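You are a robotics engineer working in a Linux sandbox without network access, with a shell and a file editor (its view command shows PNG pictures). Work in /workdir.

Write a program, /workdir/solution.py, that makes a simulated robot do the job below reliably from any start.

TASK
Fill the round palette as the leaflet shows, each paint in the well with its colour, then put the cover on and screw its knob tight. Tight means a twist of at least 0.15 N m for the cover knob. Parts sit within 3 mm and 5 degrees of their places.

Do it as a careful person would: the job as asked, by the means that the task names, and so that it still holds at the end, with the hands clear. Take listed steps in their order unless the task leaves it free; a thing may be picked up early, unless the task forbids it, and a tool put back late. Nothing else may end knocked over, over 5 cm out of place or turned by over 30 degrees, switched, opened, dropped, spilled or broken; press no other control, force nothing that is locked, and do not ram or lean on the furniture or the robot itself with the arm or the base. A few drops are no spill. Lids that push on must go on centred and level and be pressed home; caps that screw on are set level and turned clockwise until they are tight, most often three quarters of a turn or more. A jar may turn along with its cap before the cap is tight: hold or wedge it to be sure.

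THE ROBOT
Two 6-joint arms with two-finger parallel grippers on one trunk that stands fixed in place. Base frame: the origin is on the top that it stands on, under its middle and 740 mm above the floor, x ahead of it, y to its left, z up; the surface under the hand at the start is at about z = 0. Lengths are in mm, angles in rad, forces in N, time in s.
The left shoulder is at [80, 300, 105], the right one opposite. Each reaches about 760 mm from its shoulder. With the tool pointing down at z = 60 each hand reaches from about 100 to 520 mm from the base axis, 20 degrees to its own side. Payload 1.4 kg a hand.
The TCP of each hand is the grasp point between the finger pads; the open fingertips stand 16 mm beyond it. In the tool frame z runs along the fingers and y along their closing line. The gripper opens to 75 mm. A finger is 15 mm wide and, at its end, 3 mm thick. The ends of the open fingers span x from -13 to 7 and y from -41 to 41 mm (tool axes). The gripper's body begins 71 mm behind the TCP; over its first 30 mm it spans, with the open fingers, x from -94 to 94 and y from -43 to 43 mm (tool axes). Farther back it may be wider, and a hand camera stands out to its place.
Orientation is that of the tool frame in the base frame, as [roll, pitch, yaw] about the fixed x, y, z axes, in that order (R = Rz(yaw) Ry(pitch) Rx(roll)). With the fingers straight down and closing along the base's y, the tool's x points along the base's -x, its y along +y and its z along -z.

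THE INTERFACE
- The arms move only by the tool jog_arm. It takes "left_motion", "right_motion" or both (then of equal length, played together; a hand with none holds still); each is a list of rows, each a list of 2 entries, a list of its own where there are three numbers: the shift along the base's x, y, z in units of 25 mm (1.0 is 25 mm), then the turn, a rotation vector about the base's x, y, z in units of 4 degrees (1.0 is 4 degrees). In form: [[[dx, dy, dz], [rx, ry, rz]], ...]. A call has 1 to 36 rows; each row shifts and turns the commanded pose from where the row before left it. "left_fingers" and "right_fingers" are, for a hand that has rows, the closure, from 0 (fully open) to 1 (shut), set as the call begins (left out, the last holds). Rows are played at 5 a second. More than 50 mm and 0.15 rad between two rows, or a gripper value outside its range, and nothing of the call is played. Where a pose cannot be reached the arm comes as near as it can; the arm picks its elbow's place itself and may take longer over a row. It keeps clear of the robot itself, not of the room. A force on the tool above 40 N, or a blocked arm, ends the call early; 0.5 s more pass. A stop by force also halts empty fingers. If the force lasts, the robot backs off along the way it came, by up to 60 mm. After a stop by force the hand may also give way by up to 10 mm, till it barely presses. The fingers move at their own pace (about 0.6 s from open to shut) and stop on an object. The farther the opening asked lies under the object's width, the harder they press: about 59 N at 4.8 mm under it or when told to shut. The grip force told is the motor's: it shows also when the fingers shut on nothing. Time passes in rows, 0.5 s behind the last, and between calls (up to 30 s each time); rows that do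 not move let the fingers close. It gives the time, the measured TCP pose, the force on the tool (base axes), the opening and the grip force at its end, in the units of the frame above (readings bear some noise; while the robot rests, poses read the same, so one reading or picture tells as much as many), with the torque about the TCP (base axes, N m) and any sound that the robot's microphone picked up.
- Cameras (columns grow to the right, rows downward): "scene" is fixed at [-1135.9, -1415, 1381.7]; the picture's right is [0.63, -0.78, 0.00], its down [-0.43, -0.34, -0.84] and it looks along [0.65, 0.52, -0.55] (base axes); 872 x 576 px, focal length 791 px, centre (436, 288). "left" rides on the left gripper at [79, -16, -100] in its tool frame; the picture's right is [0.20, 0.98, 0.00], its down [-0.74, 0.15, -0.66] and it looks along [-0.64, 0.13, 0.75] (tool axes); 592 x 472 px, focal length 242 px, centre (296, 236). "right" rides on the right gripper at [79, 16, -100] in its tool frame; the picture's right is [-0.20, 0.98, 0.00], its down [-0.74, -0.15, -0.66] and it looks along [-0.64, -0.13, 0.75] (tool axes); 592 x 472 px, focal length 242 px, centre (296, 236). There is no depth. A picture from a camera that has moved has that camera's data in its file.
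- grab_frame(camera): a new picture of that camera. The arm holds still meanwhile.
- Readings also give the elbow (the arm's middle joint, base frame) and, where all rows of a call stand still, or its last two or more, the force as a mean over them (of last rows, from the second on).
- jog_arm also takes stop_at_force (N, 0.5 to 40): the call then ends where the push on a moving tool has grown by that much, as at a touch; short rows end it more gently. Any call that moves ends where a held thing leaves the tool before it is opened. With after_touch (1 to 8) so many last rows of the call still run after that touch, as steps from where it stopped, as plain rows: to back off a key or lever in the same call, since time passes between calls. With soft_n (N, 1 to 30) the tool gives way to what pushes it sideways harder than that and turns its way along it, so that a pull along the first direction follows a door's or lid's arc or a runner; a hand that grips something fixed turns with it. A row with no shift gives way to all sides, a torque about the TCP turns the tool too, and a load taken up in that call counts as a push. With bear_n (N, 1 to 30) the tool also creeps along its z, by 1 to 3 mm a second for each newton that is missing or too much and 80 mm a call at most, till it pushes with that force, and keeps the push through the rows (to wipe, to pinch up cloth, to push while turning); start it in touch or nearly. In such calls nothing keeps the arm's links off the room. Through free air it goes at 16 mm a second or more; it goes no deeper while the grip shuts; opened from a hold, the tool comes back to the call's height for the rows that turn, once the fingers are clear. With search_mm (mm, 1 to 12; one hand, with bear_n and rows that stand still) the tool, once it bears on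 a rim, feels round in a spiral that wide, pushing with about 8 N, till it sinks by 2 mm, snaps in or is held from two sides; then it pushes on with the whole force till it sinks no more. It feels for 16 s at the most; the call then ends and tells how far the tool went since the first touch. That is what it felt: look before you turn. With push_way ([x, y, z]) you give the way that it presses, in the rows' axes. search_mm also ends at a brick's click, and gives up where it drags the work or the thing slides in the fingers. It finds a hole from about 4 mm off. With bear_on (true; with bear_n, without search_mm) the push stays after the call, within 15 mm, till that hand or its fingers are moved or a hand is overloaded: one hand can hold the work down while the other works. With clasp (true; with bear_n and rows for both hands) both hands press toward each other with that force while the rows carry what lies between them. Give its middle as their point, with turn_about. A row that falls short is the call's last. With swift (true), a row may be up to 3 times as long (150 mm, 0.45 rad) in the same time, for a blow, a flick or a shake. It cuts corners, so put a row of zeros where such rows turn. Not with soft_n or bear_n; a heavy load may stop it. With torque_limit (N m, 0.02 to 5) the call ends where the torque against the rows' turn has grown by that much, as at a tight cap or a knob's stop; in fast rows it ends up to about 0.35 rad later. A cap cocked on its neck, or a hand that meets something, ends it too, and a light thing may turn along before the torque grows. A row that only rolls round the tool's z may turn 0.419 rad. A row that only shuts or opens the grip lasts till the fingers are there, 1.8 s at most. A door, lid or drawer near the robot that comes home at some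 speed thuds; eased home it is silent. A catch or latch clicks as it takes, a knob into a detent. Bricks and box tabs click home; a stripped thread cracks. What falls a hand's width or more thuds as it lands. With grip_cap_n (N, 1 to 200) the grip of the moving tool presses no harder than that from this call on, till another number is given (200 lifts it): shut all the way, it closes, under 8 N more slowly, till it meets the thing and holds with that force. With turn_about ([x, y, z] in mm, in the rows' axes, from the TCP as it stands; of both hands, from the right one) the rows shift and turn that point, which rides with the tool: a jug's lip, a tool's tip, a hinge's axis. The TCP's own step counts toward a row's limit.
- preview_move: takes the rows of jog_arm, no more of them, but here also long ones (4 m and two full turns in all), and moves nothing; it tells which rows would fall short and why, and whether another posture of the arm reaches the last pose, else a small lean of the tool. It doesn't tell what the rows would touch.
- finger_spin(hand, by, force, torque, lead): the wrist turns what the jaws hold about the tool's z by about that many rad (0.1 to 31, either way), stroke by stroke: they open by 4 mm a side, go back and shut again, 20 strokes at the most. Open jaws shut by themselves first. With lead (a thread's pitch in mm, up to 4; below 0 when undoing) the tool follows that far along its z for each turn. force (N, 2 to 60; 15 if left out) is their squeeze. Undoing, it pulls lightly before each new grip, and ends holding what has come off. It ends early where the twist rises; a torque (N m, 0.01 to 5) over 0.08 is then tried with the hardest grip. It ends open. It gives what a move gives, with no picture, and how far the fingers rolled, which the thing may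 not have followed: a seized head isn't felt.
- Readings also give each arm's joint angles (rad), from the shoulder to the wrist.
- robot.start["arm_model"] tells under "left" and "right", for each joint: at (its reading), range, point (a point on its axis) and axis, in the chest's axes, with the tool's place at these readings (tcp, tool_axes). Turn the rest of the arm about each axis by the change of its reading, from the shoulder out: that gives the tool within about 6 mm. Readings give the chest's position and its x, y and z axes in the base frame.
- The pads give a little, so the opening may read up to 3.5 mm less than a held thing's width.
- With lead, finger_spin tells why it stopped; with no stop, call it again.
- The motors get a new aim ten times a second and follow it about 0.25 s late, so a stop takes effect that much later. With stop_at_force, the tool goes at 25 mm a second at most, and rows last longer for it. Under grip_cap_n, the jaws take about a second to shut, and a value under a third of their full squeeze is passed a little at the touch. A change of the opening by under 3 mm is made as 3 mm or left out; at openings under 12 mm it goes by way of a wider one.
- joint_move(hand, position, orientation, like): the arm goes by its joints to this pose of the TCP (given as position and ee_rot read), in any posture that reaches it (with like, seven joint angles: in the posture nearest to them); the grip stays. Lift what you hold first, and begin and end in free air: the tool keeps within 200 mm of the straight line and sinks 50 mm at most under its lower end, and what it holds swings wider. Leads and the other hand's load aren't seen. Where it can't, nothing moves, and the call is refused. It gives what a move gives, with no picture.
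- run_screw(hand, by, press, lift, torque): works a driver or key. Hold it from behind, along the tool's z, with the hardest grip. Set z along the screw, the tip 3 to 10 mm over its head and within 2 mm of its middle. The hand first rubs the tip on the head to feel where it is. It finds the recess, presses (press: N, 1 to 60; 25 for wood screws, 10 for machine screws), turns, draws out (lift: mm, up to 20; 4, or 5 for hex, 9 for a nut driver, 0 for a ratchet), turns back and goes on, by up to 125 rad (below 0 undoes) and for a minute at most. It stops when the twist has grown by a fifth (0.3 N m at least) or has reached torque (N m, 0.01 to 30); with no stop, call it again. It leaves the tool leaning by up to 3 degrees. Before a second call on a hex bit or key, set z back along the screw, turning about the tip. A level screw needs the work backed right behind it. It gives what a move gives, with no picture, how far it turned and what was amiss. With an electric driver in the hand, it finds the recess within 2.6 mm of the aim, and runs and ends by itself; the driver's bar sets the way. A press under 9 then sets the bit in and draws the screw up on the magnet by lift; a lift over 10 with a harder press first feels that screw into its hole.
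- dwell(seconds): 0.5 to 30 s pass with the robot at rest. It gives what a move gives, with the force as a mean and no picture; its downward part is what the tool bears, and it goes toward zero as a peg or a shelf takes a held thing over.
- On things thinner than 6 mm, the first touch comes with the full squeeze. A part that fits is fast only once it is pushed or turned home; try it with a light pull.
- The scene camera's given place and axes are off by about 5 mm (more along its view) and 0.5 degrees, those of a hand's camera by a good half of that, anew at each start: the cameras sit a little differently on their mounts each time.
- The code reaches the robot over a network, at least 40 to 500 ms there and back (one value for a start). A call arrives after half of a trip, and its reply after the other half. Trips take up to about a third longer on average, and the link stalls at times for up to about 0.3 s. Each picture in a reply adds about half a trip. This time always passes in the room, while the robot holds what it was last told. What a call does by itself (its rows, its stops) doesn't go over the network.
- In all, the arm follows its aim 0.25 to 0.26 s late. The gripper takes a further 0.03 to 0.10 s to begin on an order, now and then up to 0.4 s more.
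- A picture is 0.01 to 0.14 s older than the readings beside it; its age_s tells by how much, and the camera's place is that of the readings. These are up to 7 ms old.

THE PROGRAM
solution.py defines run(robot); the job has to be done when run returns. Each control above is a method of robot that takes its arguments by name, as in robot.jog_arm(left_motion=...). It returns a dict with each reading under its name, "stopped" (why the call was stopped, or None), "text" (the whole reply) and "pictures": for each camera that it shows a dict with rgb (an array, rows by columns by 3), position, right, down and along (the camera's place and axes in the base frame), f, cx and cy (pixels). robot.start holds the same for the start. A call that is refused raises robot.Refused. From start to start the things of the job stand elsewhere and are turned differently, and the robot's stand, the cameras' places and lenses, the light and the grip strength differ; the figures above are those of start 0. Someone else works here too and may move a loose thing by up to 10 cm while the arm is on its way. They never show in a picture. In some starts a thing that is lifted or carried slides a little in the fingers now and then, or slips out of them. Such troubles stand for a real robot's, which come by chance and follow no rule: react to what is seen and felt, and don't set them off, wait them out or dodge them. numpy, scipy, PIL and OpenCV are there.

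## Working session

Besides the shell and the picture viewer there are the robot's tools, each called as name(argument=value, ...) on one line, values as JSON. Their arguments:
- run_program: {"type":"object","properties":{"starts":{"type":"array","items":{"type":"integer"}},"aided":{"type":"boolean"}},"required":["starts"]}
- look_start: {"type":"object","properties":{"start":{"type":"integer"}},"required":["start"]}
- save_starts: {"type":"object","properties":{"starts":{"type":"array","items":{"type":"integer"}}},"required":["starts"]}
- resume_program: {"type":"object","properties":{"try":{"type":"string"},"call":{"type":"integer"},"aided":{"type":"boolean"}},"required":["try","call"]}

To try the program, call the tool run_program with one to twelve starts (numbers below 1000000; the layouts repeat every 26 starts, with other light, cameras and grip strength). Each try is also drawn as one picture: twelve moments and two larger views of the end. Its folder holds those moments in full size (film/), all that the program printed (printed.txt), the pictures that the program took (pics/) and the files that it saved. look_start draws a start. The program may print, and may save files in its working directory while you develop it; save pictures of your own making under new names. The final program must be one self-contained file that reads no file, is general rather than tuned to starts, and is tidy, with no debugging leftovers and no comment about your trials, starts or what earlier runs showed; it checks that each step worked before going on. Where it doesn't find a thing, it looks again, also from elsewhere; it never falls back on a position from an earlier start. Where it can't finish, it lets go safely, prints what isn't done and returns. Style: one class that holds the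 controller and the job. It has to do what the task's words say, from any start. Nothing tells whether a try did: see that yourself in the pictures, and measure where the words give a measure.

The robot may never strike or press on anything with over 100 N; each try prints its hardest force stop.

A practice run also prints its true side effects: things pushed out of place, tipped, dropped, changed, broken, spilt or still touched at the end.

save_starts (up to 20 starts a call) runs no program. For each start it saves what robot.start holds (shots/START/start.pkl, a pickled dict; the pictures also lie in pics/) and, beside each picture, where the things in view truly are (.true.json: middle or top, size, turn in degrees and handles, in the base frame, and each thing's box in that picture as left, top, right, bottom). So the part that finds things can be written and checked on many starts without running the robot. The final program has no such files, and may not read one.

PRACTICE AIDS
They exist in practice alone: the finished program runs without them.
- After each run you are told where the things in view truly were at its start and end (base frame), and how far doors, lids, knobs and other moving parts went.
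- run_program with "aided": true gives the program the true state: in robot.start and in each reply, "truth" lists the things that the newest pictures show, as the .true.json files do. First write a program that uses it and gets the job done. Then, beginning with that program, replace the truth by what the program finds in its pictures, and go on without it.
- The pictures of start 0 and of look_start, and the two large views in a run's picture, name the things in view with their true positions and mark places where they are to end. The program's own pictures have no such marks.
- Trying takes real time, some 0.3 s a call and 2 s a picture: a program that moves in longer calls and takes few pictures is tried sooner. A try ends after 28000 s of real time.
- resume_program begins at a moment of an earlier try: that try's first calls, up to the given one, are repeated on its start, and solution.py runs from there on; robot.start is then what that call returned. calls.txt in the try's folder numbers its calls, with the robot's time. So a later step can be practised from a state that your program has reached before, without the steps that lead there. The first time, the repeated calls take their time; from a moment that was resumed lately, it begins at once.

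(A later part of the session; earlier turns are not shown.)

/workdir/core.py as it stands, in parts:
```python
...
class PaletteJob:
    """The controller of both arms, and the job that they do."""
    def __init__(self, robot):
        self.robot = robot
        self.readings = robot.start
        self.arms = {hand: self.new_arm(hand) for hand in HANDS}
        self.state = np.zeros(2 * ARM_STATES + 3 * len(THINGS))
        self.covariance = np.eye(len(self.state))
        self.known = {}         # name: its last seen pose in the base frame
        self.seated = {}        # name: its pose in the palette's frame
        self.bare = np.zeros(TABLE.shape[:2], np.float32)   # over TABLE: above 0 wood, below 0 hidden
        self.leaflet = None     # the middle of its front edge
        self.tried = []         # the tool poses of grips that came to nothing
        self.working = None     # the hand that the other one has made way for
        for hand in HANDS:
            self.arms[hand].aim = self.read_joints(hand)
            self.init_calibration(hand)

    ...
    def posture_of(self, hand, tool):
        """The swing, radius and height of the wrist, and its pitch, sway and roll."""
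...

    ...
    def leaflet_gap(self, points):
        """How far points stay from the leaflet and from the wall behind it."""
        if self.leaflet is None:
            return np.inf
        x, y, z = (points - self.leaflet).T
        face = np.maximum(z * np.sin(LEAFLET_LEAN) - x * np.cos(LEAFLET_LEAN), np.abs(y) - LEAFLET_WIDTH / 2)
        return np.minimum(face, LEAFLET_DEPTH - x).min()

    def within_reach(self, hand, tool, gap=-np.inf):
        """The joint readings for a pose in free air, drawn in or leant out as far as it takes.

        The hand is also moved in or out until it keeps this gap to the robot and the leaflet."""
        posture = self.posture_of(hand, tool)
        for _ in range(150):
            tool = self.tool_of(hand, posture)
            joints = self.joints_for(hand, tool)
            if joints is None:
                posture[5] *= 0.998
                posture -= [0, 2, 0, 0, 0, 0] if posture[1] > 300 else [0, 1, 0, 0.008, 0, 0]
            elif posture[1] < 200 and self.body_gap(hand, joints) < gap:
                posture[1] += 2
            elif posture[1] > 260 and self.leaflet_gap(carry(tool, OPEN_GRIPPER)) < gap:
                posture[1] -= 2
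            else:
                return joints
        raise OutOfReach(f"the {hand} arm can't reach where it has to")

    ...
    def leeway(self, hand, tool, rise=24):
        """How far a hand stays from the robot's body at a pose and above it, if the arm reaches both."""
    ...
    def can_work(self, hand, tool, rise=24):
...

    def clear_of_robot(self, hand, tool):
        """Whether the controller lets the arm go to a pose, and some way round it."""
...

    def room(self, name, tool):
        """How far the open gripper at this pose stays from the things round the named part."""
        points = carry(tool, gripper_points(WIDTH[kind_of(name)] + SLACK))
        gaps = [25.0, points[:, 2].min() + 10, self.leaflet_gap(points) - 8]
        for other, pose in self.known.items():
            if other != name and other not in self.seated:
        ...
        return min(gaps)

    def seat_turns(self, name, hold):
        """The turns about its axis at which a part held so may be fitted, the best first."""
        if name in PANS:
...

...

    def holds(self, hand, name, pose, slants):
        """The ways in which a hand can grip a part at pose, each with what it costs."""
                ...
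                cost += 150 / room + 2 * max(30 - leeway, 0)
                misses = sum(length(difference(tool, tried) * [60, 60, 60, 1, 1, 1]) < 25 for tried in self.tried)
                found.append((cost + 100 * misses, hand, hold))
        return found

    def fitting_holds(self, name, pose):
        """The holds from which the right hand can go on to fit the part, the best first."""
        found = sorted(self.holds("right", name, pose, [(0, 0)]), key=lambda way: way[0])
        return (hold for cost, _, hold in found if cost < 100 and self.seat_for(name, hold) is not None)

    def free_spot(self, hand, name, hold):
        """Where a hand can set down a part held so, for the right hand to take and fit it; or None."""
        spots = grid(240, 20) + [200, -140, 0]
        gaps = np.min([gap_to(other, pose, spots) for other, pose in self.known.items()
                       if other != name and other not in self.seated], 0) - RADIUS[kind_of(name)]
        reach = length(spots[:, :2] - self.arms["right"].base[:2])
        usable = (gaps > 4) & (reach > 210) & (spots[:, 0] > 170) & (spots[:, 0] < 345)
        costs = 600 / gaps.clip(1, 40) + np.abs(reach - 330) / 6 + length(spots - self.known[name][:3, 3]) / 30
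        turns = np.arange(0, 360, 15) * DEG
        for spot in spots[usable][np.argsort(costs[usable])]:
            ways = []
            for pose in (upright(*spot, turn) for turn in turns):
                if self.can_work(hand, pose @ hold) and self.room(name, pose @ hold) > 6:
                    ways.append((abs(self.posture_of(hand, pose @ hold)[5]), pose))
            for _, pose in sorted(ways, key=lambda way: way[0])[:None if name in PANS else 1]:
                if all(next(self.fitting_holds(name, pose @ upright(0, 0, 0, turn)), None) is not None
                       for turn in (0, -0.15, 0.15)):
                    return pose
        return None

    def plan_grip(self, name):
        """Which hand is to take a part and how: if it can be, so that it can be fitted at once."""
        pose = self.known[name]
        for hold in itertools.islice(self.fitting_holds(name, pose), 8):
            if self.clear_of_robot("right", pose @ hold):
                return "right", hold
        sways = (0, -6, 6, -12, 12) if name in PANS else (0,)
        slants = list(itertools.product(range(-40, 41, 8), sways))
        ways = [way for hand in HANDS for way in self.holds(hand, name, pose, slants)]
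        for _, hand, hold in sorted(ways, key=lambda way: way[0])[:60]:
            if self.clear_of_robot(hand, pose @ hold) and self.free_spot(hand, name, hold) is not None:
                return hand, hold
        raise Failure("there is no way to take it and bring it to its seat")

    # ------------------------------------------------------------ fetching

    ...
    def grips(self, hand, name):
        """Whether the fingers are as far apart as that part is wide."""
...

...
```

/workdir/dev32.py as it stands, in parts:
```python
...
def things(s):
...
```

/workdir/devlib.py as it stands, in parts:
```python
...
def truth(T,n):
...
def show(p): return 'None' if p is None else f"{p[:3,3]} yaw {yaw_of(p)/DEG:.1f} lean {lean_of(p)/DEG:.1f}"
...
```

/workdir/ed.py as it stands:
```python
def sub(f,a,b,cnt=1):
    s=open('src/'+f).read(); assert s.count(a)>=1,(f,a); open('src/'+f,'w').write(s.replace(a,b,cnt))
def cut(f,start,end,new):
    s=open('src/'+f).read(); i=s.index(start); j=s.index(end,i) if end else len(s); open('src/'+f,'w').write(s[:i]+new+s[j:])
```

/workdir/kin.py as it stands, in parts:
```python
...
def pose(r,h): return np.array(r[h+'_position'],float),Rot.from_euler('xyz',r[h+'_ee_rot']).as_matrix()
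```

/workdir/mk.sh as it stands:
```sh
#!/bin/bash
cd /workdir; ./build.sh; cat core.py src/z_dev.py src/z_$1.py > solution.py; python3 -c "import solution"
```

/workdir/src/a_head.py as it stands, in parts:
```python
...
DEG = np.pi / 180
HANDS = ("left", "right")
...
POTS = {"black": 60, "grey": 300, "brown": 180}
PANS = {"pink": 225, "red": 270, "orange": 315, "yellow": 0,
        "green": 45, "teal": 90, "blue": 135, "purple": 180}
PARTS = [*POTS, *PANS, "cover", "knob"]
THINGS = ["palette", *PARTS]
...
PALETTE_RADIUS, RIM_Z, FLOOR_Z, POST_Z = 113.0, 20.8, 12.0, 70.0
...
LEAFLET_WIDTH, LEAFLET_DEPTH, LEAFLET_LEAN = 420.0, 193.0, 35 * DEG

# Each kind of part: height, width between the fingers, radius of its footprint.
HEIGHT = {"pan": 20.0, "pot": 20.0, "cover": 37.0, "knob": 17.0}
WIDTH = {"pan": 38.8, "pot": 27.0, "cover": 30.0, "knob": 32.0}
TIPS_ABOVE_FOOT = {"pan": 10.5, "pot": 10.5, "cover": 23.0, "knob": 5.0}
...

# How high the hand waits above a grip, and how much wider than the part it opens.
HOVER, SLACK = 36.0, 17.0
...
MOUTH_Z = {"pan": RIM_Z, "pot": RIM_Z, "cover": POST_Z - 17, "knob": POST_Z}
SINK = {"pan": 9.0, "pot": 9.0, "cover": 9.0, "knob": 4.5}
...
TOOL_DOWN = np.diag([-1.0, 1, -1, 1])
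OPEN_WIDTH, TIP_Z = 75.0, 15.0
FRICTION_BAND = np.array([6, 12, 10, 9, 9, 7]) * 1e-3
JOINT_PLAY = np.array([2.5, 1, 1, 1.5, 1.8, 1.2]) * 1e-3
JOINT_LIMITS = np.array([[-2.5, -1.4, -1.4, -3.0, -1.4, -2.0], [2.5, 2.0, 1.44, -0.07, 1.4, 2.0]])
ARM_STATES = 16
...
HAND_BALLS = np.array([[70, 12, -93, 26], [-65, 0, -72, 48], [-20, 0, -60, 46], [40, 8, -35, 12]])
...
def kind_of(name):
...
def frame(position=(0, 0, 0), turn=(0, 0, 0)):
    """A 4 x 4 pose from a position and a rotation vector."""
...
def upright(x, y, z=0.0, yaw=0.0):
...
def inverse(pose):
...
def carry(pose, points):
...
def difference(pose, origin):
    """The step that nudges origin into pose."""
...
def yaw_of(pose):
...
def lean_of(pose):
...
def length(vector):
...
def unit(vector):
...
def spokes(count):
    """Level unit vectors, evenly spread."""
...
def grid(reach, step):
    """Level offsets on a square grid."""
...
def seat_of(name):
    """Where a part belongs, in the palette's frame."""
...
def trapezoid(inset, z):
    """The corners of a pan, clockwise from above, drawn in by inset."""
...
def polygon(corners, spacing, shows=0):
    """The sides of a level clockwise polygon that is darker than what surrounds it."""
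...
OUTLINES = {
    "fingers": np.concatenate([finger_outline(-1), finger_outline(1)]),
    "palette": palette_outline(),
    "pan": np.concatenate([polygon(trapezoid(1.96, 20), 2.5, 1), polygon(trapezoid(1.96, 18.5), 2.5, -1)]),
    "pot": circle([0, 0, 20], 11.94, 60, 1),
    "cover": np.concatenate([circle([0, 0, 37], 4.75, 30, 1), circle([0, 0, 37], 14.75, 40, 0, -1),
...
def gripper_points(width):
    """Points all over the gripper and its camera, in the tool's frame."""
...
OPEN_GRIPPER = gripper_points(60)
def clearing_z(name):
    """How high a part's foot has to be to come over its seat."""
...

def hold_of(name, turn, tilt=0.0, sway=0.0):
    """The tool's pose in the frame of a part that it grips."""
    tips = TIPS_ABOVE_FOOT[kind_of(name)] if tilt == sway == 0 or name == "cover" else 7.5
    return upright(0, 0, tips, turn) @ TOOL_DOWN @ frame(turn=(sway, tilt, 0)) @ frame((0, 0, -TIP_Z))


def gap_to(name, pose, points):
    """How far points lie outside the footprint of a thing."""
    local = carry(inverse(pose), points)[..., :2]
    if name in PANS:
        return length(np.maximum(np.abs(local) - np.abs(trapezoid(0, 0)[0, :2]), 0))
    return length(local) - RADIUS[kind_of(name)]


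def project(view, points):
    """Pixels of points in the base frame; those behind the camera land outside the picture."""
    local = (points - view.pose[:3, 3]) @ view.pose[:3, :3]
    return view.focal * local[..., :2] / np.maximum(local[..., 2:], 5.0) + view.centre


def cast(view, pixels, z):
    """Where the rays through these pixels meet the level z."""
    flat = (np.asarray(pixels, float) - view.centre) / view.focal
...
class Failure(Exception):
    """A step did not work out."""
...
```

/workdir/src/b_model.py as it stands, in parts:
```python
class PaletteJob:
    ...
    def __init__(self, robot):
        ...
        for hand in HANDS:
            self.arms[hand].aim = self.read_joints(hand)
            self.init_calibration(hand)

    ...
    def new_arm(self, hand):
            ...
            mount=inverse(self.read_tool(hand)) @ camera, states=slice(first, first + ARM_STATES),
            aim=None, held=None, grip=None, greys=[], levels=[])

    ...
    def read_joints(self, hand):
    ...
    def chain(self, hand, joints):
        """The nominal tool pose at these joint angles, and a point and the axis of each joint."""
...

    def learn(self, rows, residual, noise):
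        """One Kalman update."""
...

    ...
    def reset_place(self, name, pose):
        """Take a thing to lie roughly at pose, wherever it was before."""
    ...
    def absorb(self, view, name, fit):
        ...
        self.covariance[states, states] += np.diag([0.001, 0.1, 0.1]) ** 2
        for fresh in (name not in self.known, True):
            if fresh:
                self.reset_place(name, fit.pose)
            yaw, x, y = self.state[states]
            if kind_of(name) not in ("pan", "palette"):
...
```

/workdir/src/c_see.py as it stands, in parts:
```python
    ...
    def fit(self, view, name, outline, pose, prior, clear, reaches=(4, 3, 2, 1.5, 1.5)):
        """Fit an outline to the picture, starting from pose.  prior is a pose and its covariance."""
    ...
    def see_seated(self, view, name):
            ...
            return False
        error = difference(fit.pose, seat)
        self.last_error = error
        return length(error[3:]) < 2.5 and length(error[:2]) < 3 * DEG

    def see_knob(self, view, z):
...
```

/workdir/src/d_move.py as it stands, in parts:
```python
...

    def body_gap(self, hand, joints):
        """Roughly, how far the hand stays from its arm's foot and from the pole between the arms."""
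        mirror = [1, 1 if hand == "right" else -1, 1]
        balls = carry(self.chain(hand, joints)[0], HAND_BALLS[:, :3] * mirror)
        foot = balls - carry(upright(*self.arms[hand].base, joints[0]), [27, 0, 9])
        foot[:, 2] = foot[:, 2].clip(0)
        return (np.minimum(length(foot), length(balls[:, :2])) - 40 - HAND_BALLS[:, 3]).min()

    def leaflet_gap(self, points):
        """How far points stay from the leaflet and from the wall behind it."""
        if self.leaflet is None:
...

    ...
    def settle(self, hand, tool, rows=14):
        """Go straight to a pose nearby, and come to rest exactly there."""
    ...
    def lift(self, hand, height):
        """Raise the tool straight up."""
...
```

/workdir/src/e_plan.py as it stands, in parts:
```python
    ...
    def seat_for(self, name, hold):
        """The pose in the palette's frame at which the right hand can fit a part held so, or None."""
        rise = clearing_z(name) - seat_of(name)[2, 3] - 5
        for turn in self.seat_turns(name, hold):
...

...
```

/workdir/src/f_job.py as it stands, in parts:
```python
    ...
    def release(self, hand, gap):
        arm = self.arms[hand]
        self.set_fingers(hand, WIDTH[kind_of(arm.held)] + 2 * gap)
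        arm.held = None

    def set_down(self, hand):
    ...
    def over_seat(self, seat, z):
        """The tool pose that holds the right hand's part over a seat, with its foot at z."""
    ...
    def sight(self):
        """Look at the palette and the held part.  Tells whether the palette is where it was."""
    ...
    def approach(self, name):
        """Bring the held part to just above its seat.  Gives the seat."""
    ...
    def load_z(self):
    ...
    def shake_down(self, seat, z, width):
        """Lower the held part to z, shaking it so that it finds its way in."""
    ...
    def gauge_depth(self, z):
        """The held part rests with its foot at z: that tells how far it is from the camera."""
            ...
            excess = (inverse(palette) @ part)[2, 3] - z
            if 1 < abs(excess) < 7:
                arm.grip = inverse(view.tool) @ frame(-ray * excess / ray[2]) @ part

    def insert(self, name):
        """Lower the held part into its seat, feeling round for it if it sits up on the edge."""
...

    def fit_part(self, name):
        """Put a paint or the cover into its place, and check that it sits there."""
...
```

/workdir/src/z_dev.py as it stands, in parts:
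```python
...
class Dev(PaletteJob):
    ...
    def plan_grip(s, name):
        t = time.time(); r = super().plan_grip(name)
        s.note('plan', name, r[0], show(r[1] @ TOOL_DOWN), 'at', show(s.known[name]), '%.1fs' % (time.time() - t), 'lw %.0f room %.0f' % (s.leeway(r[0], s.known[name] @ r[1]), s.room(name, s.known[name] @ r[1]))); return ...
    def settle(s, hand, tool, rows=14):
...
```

View /workdir/tmp/a.png

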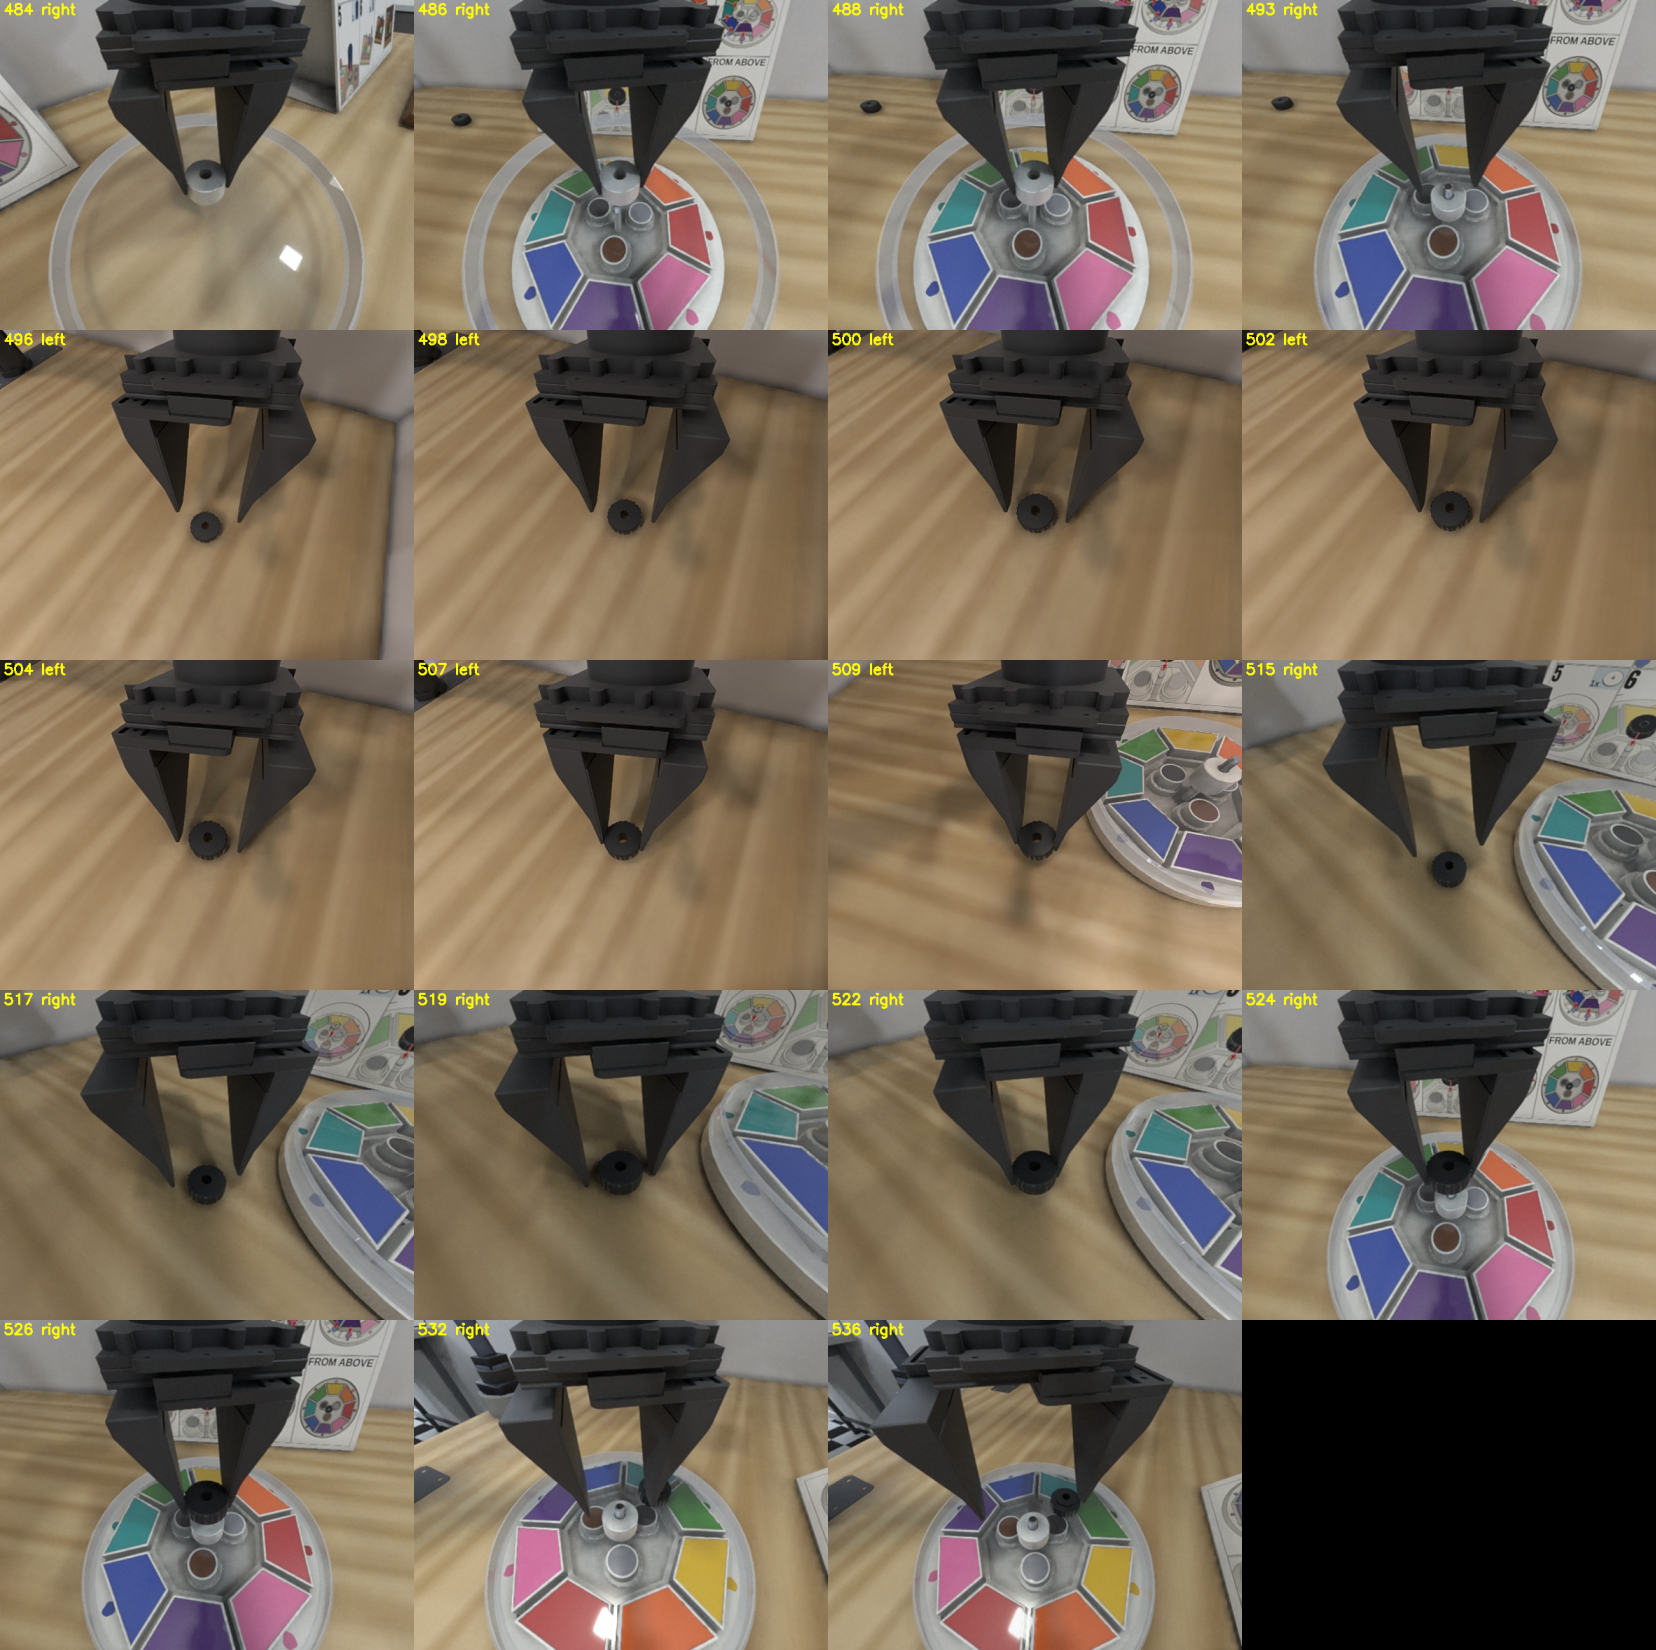

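```bash
cd /workdir && cat > tmp/e.py <<'E'
from ed import *
sub('a_head.py',"JOINT_PLAY = np.array([2.5, 1, 1, 1.5, 1.8, 1.2]) * 1e-3\n",
"JOINT_PLAY = np.array([1.4, 0.6, 0.35, 1.2, 0.5, 0.35]) * 1e-3\nJOINT_DRIFT = np.array([0.14, 0.22, 0.16, 0.14, 0.28, 0.16]) * DEG\n")
sub('b_model.py',"self.arms[hand].aim = self.read_joints(hand)\n","self.arms[hand].aim = self.arms[hand].looked_from = self.read_joints(hand)\n")
sub('b_model.py',"aim=None, held=None,","aim=None, looked_from=None, held=None,")
sub('b_model.py','''    def learn(self, rows''','''    def drift(self, hand, way):
        """The errors of the joints wander as the arm moves; way is in rad."""
        offsets = self.arms[hand].states.start + np.arange(6)
        self.covariance[offsets, offsets] += JOINT_DRIFT ** 2 * way

    def learn(self, rows''')
sub('b_model.py','''        for fresh in (name not in self.known, True):
            if fresh:
                self.reset_place(name, fit.pose)
''','''        for doubt in range(name not in self.known, 3 if name == "palette" else 2):
            if doubt:
                self.reset_place(name, fit.pose)
            if doubt == 2:
                self.drift(view.hand, 10)
''')
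sub('c_see.py','''        arm = self.arms[hand]
        body =''','''        arm = self.arms[hand]
        self.drift(hand, length(view.joints - arm.looked_from))
        arm.looked_from = view.joints
        body =''')
sub('c_see.py','''        error = difference(fit.pose, seat)
        self.last_error = error
        return length(error[3:]) < 2.5 and length(error[:2]) < 3 * DEG
''','''        error, ray = difference(fit.pose, seat), unit(view.pose[:3, 3] - seat[:3, 3])
        self.last_error = error
        return length(np.cross(error[3:], ray)) < 2.2 and -7 < error[3:] @ ray < 4 and length(error[:2]) < 3 * DEG
''')
cut('d_move.py','    def body_gap','    def leaflet_gap','''    def body_gap(self, hand, joints):
        """Roughly, how far the hand stays from its arm's foot, the pole and the other arm at rest."""
        base, side = self.arms[hand].base, 1 if hand == "right" else -1
        balls = carry(self.chain(hand, joints)[0], HAND_BALLS[:, :3] * [1, side, 1])
        foot = balls - carry(upright(*base, joints[0]), [27, 0, 9])
        foot[:, 2] = foot[:, 2].clip(0)
        gaps = np.min([length(foot), length(balls[:, :2]), abs(base[1]) - 30 - side * balls[:, 1]], 0)
        return (gaps - 40 - HAND_BALLS[:, 3]).min()

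''')
sub('e_plan.py','''        rise = clearing_z(name)''','''        tips = carry(hold, gripper_points(WIDTH[kind_of(name)]))[:, 2].min()
        if name != "cover" and (lean_of(hold @ TOOL_DOWN) > 7 * DEG or tips < TIPS_ABOVE_FOOT[kind_of(name)] - 3):
            return None
        rise = clearing_z(name)''')
cut('f_job.py','    def insert','    def fit_part','''    def bounce(self, name, seat):
        """Gauge the held part where it sits up on the edge of its seat, and raise it again."""
        mouth = MOUTH_Z[kind_of(name)]
        self.gauge_depth(mouth - 0.5)
        self.lift("right", 16)
        self.settle("right", self.over_seat(seat, mouth + 6), 8)
        return seat if self.sight() else self.approach(name)

    def insert(self, name):
        """Lower the held part into its seat, feeling round for it if it sits up on the edge."""
        seat, mouth, sink = self.approach(name), MOUTH_Z[kind_of(name)], SINK[kind_of(name)]
        if name == "knob":
            beside = seat @ frame(7 * inverse(self.arms["right"].grip)[:3, 1])
            self.settle("right", self.over_seat(beside, mouth + 6), 4)
            self.shake_down(beside, mouth - 6, 1.2)
            seat = self.bounce(name, seat)
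        for attempt, offset in enumerate(np.vstack([np.zeros((2, 3)), 1.6 * spokes(6)])):
            aim = seat @ frame(offset + ([-0.6, 0, 0] if name in PANS else 0))
            self.shake_down(aim, mouth - sink - 3, 2.3 if attempt else 1.6)
            if self.load_z() < mouth - sink / 2 - 0.5:
                return seat
            seat = self.bounce(name, seat)
        raise Failure("it does not go into its seat")

''')
sub('f_job.py',"if 1 < abs(excess) < 7:","if abs(excess) < 7:")
E
PYTHONPATH=. python3 tmp/e.py && ./mk.sh full && cat dev13.py | head -40; grep -hE 'shaken' runs/017_start{37,41}/notes.txt | awk '{print $5,$7}' | tr '\n' ';'
```

```text
import sys,time
from devlib import *
from dev32 import things
class F(Fake):
    def preview_move(s,**k): return {}
for s in [int(a) for a in sys.argv[1:]] or range(26):
    J=PaletteJob(F(pickle.load(open(f'shots/{s}/start.pkl','rb')))); T=things(s); J.take_turn=lambda h:None
    for n in THINGS:
        p=truth(T.values(),n)
        if p is not None: J.known[n]=p
    if 'palette leaflet' in T: J.leaflet=np.r_[np.array(T['palette leaflet']['centre'][:2])-[104,0],0]
    out=[]; t=time.time()
    for n in PARTS:
        if n not in J.known: continue
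        try:
            h,hold=J.plan_grip(n); tool=J.known[n]@hold; J.route(h,raised(tool,36)); po=J.posture_of(h,tool)/DEG
            lw,rm=J.leeway(h,tool),J.room(n,tool)
            if lw<30 or rm<12 or (lean_of(hold@TOOL_DOWN)>25*DEG): out.append(f"{n}:{h[0]} lw{lw:.0f} room{rm:.0f} p{po[3]:.0f} s{po[4]:.0f} r{po[5]:.0f}")
        except Failure as e: out.append(f'{n} FAIL {e}')
        J.seated[n]=seat_of(n); del J.known[n]
    print(s,'%.0fs'%(time.time()-t),' | '.join(out),flush=True)
8.8 11.1;8.8 11.3;8.8 10.9;8.8 12.8;8.8 11.5;8.8 11.4;8.8 11.4;8.8 14.3;8.8 10.9;8.8 11.1;8.8 11.0;41.0 43.2;17.8 41.2;62.5 64.2;8.8 11.0;8.8 10.7;8.8 10.9;8.8 18.8;8.8 12.3;8.8 13.1;8.8 10.8;8.8 11.8;8.8 11.3;8.8 10.6;8.8 11.2;8.8 12.0;41.0 42.5;17.8 21.1;62.5 64.1;
```

```bash
cd /workdir && python3 - <<'E'
from ed import *
sub('f_job.py',"mouth - sink / 2 - 0.5:","mouth - 0.5 - 0.45 * sink:")
E
./mk.sh full; export OMP_NUM_THREADS=1; (python3 dev13.py 0 1 2 3 4 5 6 7 8 9 10 11 12 > tmp/p1.txt & python3 dev13.py 13 14 15 16 17 18 19 20 21 22 23 24 25 > tmp/p2.txt; wait); cat tmp/p1.txt tmp/p2.txt | cut -c1-250
```

```text
0 1s 
1 1s 
2 1s black:r lw17 room20 p0 s-0 r-44
3 1s grey:r lw19 room20 p0 s-0 r-45 | green:l lw149 room6 p-5 s-6 r-49
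4 1s black:r lw30 room20 p0 s-0 r-37
5 1s grey:r lw27 room20 p0 s-0 r-44 | brown:r lw-1 room20 p0 s-0 r-35 | pink:l lw29 room20 p0 s-0 r54 | green:r lw57 room3 p0 s-0 r-110 | teal:l lw32 room6 p0 s-0 r-29 | blue:r lw11 room20 p0 s-0 r-10
6 1s 
7 1s black:r lw8 room20 p0 s-0 r-36
8 2s brown:r lw8 room20 p0 s-0 r-40 | red:l lw128 room10 p0 s-0 r-45 | yellow:l lw18 room11 p32 s2 r-14 | teal:l lw26 room15 p19 s-15 r37 | blue:r lw-7 room20 p0 s-0 r-20
9 1s grey:r lw13 room20 p0 s-0 r-41
10 1s orange:r lw163 room4 p-5 s7 r55
11 1s red:r lw131 room4 p0 s-0 r48
12 1s 
13 1s grey:r lw-5 room20 p0 s-0 r-27 | red:r lw137 room11 p0 s-0 r51 | orange:l lw225 room11 p-12 s-2 r82
14 1s red:r lw131 room8 p0 s-0 r46 | green:l lw147 room9 p-6 s-15 r113
15 1s grey:r lw1 room20 p0 s-0 r-29 | brown:r lw11 room20 p0 s-0 r-40
16 1s black:r lw2 room20 p0 s-0 r-29 | red:r lw141 room6 p0 s-0 r44
17 2s grey:r lw-1 room20 p0 s-0 r-28 | pink FAIL there is no way to take it and bring it to its seat | orange:l lw252 room11 p0 s-0 r-65 | teal:l lw28 room14 p30 s12 r-20
18 1s black:r lw15 room20 p0 s-0 r-43 | grey:r lw24 room20 p0 s-0 r-46 | yellow:r lw13 room20 p0 s-0 r24
19 1s green:r lw161 room4 p-11 s-6 r63
20 1s 
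21 1s orange:l lw200 room12 p0 s-0 r-70 | green:r lw173 room10 p-9 s13 r54
22 1s green:r lw190 room11 p-10 s13 r51
23 1s black:r lw1 room20 p0 s-0 r-29 | red:r lw138 room10 p0 s-0 r56 | orange:r lw166 room6 p-9 s14 r57 | knob:l lw257 room14 p-11 s-30 r111
24 1s green:r lw186 room6 p-6 s15 r-113
25 1s grey:r lw30 room14 p0 s-0 r-13 | red:r lw131 room9 p0 s-0 r46 | teal:l lw25 room20 p0 s-0 r-17
```

```bash
cd /workdir && cat > dev43.py <<'E'
import sys,time
from devlib import *
from dev32 import things
s=int(sys.argv[1]); name=sys.argv[2]
class F(Fake):
    def preview_move(s,**k): return {}
J=PaletteJob(F(pickle.load(open(f'shots/{s}/start.pkl','rb')))); T=things(s); J.take_turn=lambda h:None
for n in THINGS:
    p=truth(T.values(),n)
    if p is not None: J.known[n]=p; print(n,show(p))
if 'palette leaflet' in T: J.leaflet=np.r_[np.array(T['palette leaflet']['centre'][:2])-[104,0],0]
for n in PARTS[:PARTS.index(name)]: J.seated[n]=seat_of(n); J.known.pop(n,None)
slants=list(itertools.product(range(-40,41,8),(0,-6,6,-12,12) if name in PANS else (0,)))
for hand in HANDS:
    W=sorted(J.holds(hand,name,J.known[name],slants),key=lambda w:w[0]); print(hand,len(W))
    for c,h,hold in W[:5]: print('  %.0f'%c,J.posture_of(hand,J.known[name]@hold)*[57.3,1,1,57.3,57.3,57.3],'lw %.0f room %.0f'%(J.leeway(hand,J.known[name]@hold),J.room(name,J.known[name]@hold)),show(J.free_spot(hand,name,hold)))
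E
python3 dev43.py 17 pink
```

```text
palette [ 296. -154.    0.] yaw -10.0 lean 0.0
grey [ 135. -243.    0.] yaw -94.0 lean 0.0
brown [ 200. -437.    0.] yaw -95.0 lean 0.0
pink [296. 246.   0.] yaw -31.0 lean 0.0
red [307.  35.   0.] yaw 4.0 lean 0.0
orange [398. 148.   0.] yaw -5.0 lean 0.0
yellow [247. 127.   0.] yaw 11.0 lean 0.0
green [401.  34.   0.] yaw 14.0 lean 0.0
teal [171. 242.   0.] yaw 15.0 lean 0.0
blue [181.  41.   0.] yaw 10.0 lean 0.0
purple [335. 127.   0.] yaw 6.0 lean 0.0
cover [ 368. -456.    0.] yaw -83.0 lean 0.0
knob [459. 206.   0.] yaw -89.0 lean 0.0
left 85
  12 [ -3.62 259.28  86.9    0.    -0.    62.63] lw 138 room 20 None
  14 [-23.28 232.35  86.9    0.    -0.   -97.73] lw 118 room 20 None
  21 [  1.03 271.58  76.01   4.26  -6.78  57.72] lw 142 room 17 None
  22 [ -8.88 248.53  88.26  -3.03   7.41  67.69] lw 135 room 17 None
  23 [-29.4  230.33  76.01  -0.22   8.   -91.62] lw 117 room 17 None
right 0
```

```bash
cd /workdir && cat > dev44.py <<'E'
# jumps of things in the truth of logged runs
import sys,glob,pickle,numpy as np
for d in sorted(sum([glob.glob(f'runs/{a}*') for a in sys.argv[1:]],[])):
    try: st,log,views=pickle.load(open(d+'/log.pkl','rb'))
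    except Exception as e: continue
    last={}; out=[]; held={v['n']:v['held'] for v in views}; touched=set()
    for n,name,kw,r in log:
        if held.get(n): touched.add(held[n])
        for t in r.get('truth') or []:
            c=np.array(t['centre']); k=t['name']
            if k in last and np.linalg.norm(c-last[k][1])>15 and not any(x in k for x in touched): out.append(f"{k} {last[k][0]}-{n} {last[k][1][:2]}->{c[:2]} yaw {last[k][2]}->{t['yaw']}")
            last[k]=(n,c,t['yaw'])
    print(d,out)
E
python3 dev44.py 01 | cut -c1-300
```

```text
runs/010_start0 ['palette cover 7-8 [ 409. -466.]->[ 409. -466.] yaw -92.0->-92.0']
runs/011_start0 []
runs/012_start0 []
runs/014_start1 ['black paint pot 39-40 [ 200. -338.]->[ 199. -338.] yaw -98.0->-98.0', 'grey paint pot 60-61 [ 141. -210.]->[ 141. -210.] yaw -103.0->-103.0', 'brown paint pot 78-79 [ 186. -410.]->[ 186. -410.] yaw -94.0->-94.0', 'pink paint pan 96-97 [327. 157.]->[326. 157.] yaw 3.0->3.0', 'red pa
runs/014_start13 ['black paint pot 35-36 [ 264. -406.]->[ 263. -405.] yaw -101.0->-101.0']
runs/014_start4 ['black paint pot 23-24 [ 143. -400.]->[ 143. -399.] yaw -69.0->-69.0']
runs/014_start8 ['black paint pot 49-50 [  56. -153.]->[  56. -152.] yaw -61.0->-61.0', 'grey paint pot 96-97 [  76. -100.]->[  76. -100.] yaw -112.0->-112.0']
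runs/015_start13 ['black paint pot 29-30 [ 263. -407.]->[ 262. -407.] yaw -101.0->-101.0']
runs/015_start4 ['black paint pot 26-27 [ 144. -399.]->[ 144. -399.] yaw -69.0->-69.0', 'grey paint pot 49-50 [ 200. -250.]->[ 178. -297.] yaw -65.0->-68.0', 'grey paint pot 50-51 [ 178. -297.]->[ 168. -320.] yaw -68.0->-68.0', 'grey paint pot 448-449 [ 164. -328.]->[ 164. -328.] yaw -68.0->-68.0', 
runs/015_start5 ['black paint pot 32-33 [ 163. -313.]->[ 162. -313.] yaw -99.0->-99.0', 'grey paint pot 52-53 [  62. -174.]->[  62. -173.] yaw -73.0->-73.0']
runs/015_start8 ['black paint pot 46-47 [  56. -153.]->[  56. -154.] yaw -61.0->-61.0', 'grey paint pot 80-81 [  76. -101.]->[  76. -102.] yaw -112.0->-112.0', 'brown paint pot 103-104 [ -31. -247.]->[ -32. -248.] yaw -85.0->-85.0', 'pink paint pan 135-136 [243. 312.]->[242. 312.] yaw -11.0->-11.0',
runs/017_start31 ['black paint pot 50-51 [ 162. -313.]->[ 162. -313.] yaw -99.0->-99.0']
runs/017_start34 ['black paint pot 32-33 [  55. -152.]->[  55. -153.] yaw -61.0->-61.0']
runs/017_start37 ['black paint pot 18-19 [ 225. -431.]->[ 225. -430.] yaw -117.0->-117.0', 'grey paint pot 36-37 [ 226. -378.]->[ 225. -377.] yaw -92.0->-92.0', 'brown paint pot 54-55 [ 167. -434.]->[ 166. -433.] yaw -107.0->-107.0', 'pink paint pan 72-73 [344. 192.]->[343. 193.] yaw 5.0->5.0', 'yel
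runs/017_start39 ['black paint pot 20-21 [ 263. -406.]->[ 262. -406.] yaw -101.0->-101.0']
runs/017_start40 ['black paint pot 21-22 [ 216. -423.]->[ 216. -423.] yaw -97.0->-97.0', 'grey paint pot 39-40 [ 184. -371.]->[ 184. -371.] yaw -107.0->-107.0', 'brown paint pot 49-50 [ 227. -528.]->[ 247. -582.] yaw -64.0->-63.0', 'brown paint pot 62-63 [ 247. -582.]->[ 248. -583.] yaw -63.0->-63.0
runs/017_start41 ['black paint pot 27-28 [ 251. -381.]->[ 250. -380.] yaw -66.0->-66.0', 'grey paint pot 48-49 [ 137. -238.]->[ 136. -239.] yaw -122.0->-122.0', 'brown paint pot 69-70 [ 153. -356.]->[ 153. -356.] yaw -116.0->-116.0', 'pink paint pan 80-81 [408. 182.]->[379. 190.] yaw -1.0->0.0', 'pi
runs/017_start43 ['black paint pot 48-49 [ 162. -322.]->[ 161. -321.] yaw -117.0->-117.0']
runs/017_start49 ['black paint pot 90-91 [ 151. -331.]->[ 150. -330.] yaw -75.0->-75.0']
```

```bash
cd /workdir && sed -i 's/np.linalg.norm(c-last\[k\]\[1\])>15/np.linalg.norm((c-last[k][1])[:2])>15/; s/out.append(f"{k} /out.append(f"{k.replace(" paint","")} /' dev44.py && python3 dev44.py 01 | grep -v '\[\]' | cut -c1-400
```

```text
runs/015_start4 ['grey pot 49-50 [ 200. -250.]->[ 178. -297.] yaw -65.0->-68.0', 'grey pot 50-51 [ 178. -297.]->[ 168. -320.] yaw -68.0->-68.0']
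runs/015_start8 ['orange pan 210-211 [398. 219.]->[414. 229.] yaw 11.0->11.0']
runs/017_start37 ['yellow pan 79-80 [207.  35.]->[271. -20.] yaw 8.0->5.0']
runs/017_start40 ['brown pot 49-50 [ 227. -528.]->[ 247. -582.] yaw -64.0->-63.0']
runs/017_start41 ['pink pan 80-81 [408. 182.]->[379. 190.] yaw -1.0->0.0', 'pink pan 81-82 [379. 190.]->[352. 198.] yaw 0.0->1.0', 'pink pan 82-83 [352. 198.]->[325. 205.] yaw 1.0->0.0']
```

```bash
cd /workdir && cat > tmp/e.py <<'E'
from ed import *
cut('a_head.py','# Each kind of part: height','# How high the hand waits','''# Each kind of thing: height, width between the fingers, where it is gripped, radius of its footprint.
HEIGHT = {"pan": 20.0, "pot": 20.0, "cover": 37.0, "knob": 17.0}
WIDTH = {"pan": 38.8, "pot": 27.0, "cover": 30.0, "knob": 32.0, "palette": 8.0}
TIPS_ABOVE_FOOT = {"pan": 10.5, "pot": 10.5, "cover": 23.0, "knob": 5.0, "palette": 61.0}
RADIUS = {"pan": 41.0, "pot": 13.5, "cover": 111.0, "knob": 16.0, "palette": PALETTE_RADIUS}

# The round things as obstacles: the radius and the top of each of their discs.
DISCS = {"pot": [(13.5, 20)], "knob": [(16, 17)], "cover": [(111, 19), (15, 37)],
         "palette": [(PALETTE_RADIUS, RIM_Z - 3), (9, POST_Z)]}

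''')
cut('a_head.py','def hold_of','def project','''def hold_of(name, turn, tilt=0.0, sway=0.0):
    """The tool's pose in the frame of a thing that it grips."""
    low = (tilt or sway) and name not in ("cover", "palette")
    tips = 7.5 if low else TIPS_ABOVE_FOOT[kind_of(name)]
    return upright(0, 0, tips, turn) @ TOOL_DOWN @ frame(turn=(sway, tilt, 0)) @ frame((0, 0, -TIP_Z))


PAN_SIDES = polygon(trapezoid(0, 0), 40)


def gap_to(name, pose, points):
    """How far points lie from a thing at pose."""
    local = carry(inverse(pose), points)
    if name in PANS:
        outside = (local @ PAN_SIDES[:, 2].T - (PAN_SIDES[:, 0] * PAN_SIDES[:, 2]).sum(1)).max(-1)
        layers = [(outside, HEIGHT["pan"])]
    else:
        layers = [(length(local[..., :2]) - radius, top) for radius, top in DISCS[kind_of(name)]]
    return np.min([np.hypot(outside.clip(0), (local[..., 2] - top).clip(0)) for outside, top in layers], 0)


''')
sub('b_model.py','''        self.tried = []         # the tool poses of grips that came to nothing
''','''        self.tried = []         # the tool poses at which gripping or setting down came to nothing
        self.fallen = set()     # the parts that have left the fingers by mishap
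''')

cut('e_plan.py','    def room(self','    def seat_turns','''    def gaps(self, name, points):
        """How far points stay from all things but the named one, the leaflet included."""
        things = dict(self.known)
        if "palette" in things and name != "palette":
            things.update({part: things["palette"] @ seat for part, seat in self.seated.items()})
        things.pop(name, None)
        return np.min([self.leaflet_gap(points) - 8] + [gap_to(*thing, points) for thing in things.items()], 0)

    def room(self, name, tool):
        """How far the open gripper at this pose stays from the table and the things round a part."""
        points = carry(tool, gripper_points(WIDTH[kind_of(name)] + SLACK))
        return min(25.0, points[:, 2].min() + 10, self.gaps(name, points).min())

''')
cut('e_plan.py','    def seat_turns','    def holds(','''    def seat_turns(self, name, hold, palette):
        """The turns about its axis at which a part held so may be fitted, the best first."""
        if name in PANS:
            return [0.0]
        if name in POTS:
            yaws = np.array([0, 180, 12, -12, 168, 192]) * DEG
        else:
            swing = self.posture_of("right", palette @ hold_of(name, 0))[0]
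            yaws = swing - yaw_of(palette) + np.array([0, 30, -30, 60, -60, 90, -90]) * DEG
        return yaws - yaw_of(hold @ TOOL_DOWN)

    def seat_for(self, name, hold, shift=(0, 0, 0)):
        """The pose in the palette's frame at which the right hand can fit a part held so, or None."""
        tips = carry(hold, gripper_points(WIDTH[kind_of(name)]))[:, 2].min()
        if name != "cover" and (lean_of(hold @ TOOL_DOWN) > 7 * DEG or tips < TIPS_ABOVE_FOOT[kind_of(name)] - 3):
            return None
        palette, rise = frame(shift) @ self.known["palette"], clearing_z(name) - seat_of(name)[2, 3] - 5
        for turn in self.seat_turns(name, hold, palette):
            seat = seat_of(name) @ upright(0, 0, 0, turn)
            if self.can_work("right", palette @ seat @ hold, rise):
                return seat
        return None

    def reaches_seat(self, name, shift=(0, 0, 0)):
        """Whether the right hand can fit a part at all, with the palette shifted so."""
        return any(self.seat_for(name, hold_of(name, turn * DEG), shift) is not None for turn in (-90, 90))

''')
cut('e_plan.py','    def fitting_holds',None,'''    def fitting_holds(self, name, pose):
        """The holds from which the right hand can go on to fit the part, the best first."""
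        found = sorted(self.holds("right", name, pose, [(0, 0)]), key=lambda way: way[0])
        later = not self.reaches_seat(name)
        return (hold for cost, _, hold in found if cost < 100 and (later or self.seat_for(name, hold) is not None))

    def slanted_holds(self, name):
        """All the ways in which either hand can grip a thing where it is, the best first."""
        sways = (0, -6, 6, -12, 12) if name in PANS else (0,)
        slants = list(itertools.product(range(-40, 41, 8), sways))
        ways = [way for hand in HANDS for way in self.holds(hand, name, self.known[name], slants)]
        return [way[1:] for way in sorted(ways, key=lambda way: way[0])[:60]]

    def is_free(self, name, pose, hold, gap):
        """Whether a part held so can be set down at pose, with this gap to all other things."""
        footprint = carry(pose, OUTLINES[kind_of(name)][::3, 0] * [1, 1, 0])
        return self.gaps(name, footprint).min() > gap + 3 and self.room(name, pose @ hold) > gap

    def free_spot(self, hand, name, hold):
        """Where a hand can set down a part held so, for the right hand to take and fit it; or None.

        A part whose turn has not come is only put out of the way."""
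        spots = grid(300, 20) + [200, -160, 0]
        gaps = self.gaps(name, spots) - (20 if name in PANS else RADIUS[kind_of(name)])
        reach = length(spots[:, :2] - self.arms["right"].base[:2])
        way = length(spots - self.known[name][:3, 3])
        usable = (gaps > 8) & (reach > 210) & (reach < 440) & (spots[:, 0] > 160)
        costs = 1200 / gaps.clip(1, 60) + np.abs(reach - 330) / 6 + way / 30 + (spots[:, 0] - 345).clip(0)
        if name != next(part for part in PARTS if part not in self.seated):
            usable, costs = usable & (way > 80), costs + spots[:, 1] / 3
        for spot in spots[usable][np.argsort(costs[usable])]:
            poses = [upright(*spot, turn) for turn in np.arange(0, 360, 15) * DEG]
            poses = [pose for pose in poses if self.can_work(hand, pose @ hold)
                     and not self.misses(pose @ hold) and self.is_free(name, pose, hold, 6)]
            poses.sort(key=lambda pose: abs(self.posture_of(hand, pose @ hold)[5]))
            for pose in poses[:None if name in PANS else 1]:
                if all(next(self.fitting_holds(name, pose @ upright(0, 0, 0, turn)), None) is not None
                       for turn in (0, -0.15, 0.15)):
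                    return pose
        return None

    def plan_grip(self, name):
        """Which hand can take a part and how, or None.  If it can be, so that it is fitted at once."""
        pose = self.known[name]
        for hold in itertools.islice(self.fitting_holds(name, pose), 8):
            if self.clear_of_robot("right", pose @ hold):
                return "right", hold
        hopeless = []
        for hand, hold in self.slanted_holds(name):
            if hopeless.count(hand) < 6 and self.clear_of_robot(hand, pose @ hold):
                if self.free_spot(hand, name, hold) is not None:
                    return hand, hold
                hopeless.append(hand)
        return None

    def plan_fetch(self, name):
        """What to take next, with which hand and how: this part, or else one that is in its way."""
        way = self.plan_grip(name)
        if way:
            return name, *way
        others = [other for other in self.known if other not in (name, "palette")]
        for other in sorted(others, key=lambda other: length((self.known[other] - self.known[name])[:2, 3])):
            pose = self.known.pop(other)
            helps = self.plan_grip(name)
            self.known[other] = pose
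            way = helps and self.plan_grip(other)
            if way:
                return other, *way
        raise Failure("there is no way to take it and bring it to its seat")

    def plan_slide(self):
        """The shortest free shift of the palette that brings its empty seats within reach.

        Gives it with the hand and the hold on the post that can make it."""
        pose, rim = self.known["palette"], PALETTE_RADIUS * spokes(48)
        shifts, ways = grid(100, 10), self.slanted_holds("palette")
        for shift in shifts[np.argsort(length(shifts))]:
            swept = carry(pose, rim) + np.linspace(0.3, 1, 6)[:, None, None] * shift
            if self.gaps("palette", swept).min() > 0 and all(
                    self.reaches_seat(name, shift + slip) for name in PARTS if name not in self.seated
                    for slip in 8 * spokes(4)):
                for hand, hold in ways:
                    if self.can_work(hand, frame(shift) @ pose @ hold):
                        return hand, hold, shift
        raise Failure("the palette is out of reach")

''')
sub('e_plan.py','''                misses = sum(length(difference(tool, tried) * [60, 60, 60, 1, 1, 1]) < 25 for tried in self.tried)
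                found.append((cost + 100 * misses, hand, hold))''','''                found.append((cost + 100 * self.misses(tool), hand, hold))''')
sub('e_plan.py','''    def holds(self''','''    def misses(self, tool):
        """How often something was tried in vain at about this tool pose."""
        return sum(length(difference(tool, tried) * [60, 60, 60, 1, 1, 1]) < 25 for tried in self.tried)

    def holds(self''')
sub('d_move.py','''            return np.inf
        x, y, z = (points - self.leaflet).T
''','''            return np.full(points.shape[:-1], np.inf)
        x, y, z = np.moveaxis(points - self.leaflet, -1, 0)
''')
sub('d_move.py',"np.minimum(face, LEAFLET_DEPTH - x).min()","np.minimum(face, LEAFLET_DEPTH - x)")
sub('d_move.py',"self.leaflet_gap(carry(tool, OPEN_GRIPPER)) < gap","self.leaflet_gap(carry(tool, OPEN_GRIPPER)).min() < gap")
E
PYTHONPATH=. python3 tmp/e.py && ./build.sh && python3 - <<'E'
from core import *
print(PAN_SIDES[:,0],PAN_SIDES[:,2])
E
```

```text
[[ 19.4         28.82854867   0.        ]
 [ 19.4        -28.82854867   0.        ]
 [ 15.52       -34.42853721   0.        ]
 [-19.4        -15.97135969   0.        ]
 [-15.52        21.57134824   0.        ]] [[ 1.          0.         -0.        ]
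 [ 1.          0.         -0.        ]
 [-0.38268343 -0.92387953  0.        ]
 [-1.          0.          0.        ]
 [-0.38268343  0.92387953  0.        ]]
```

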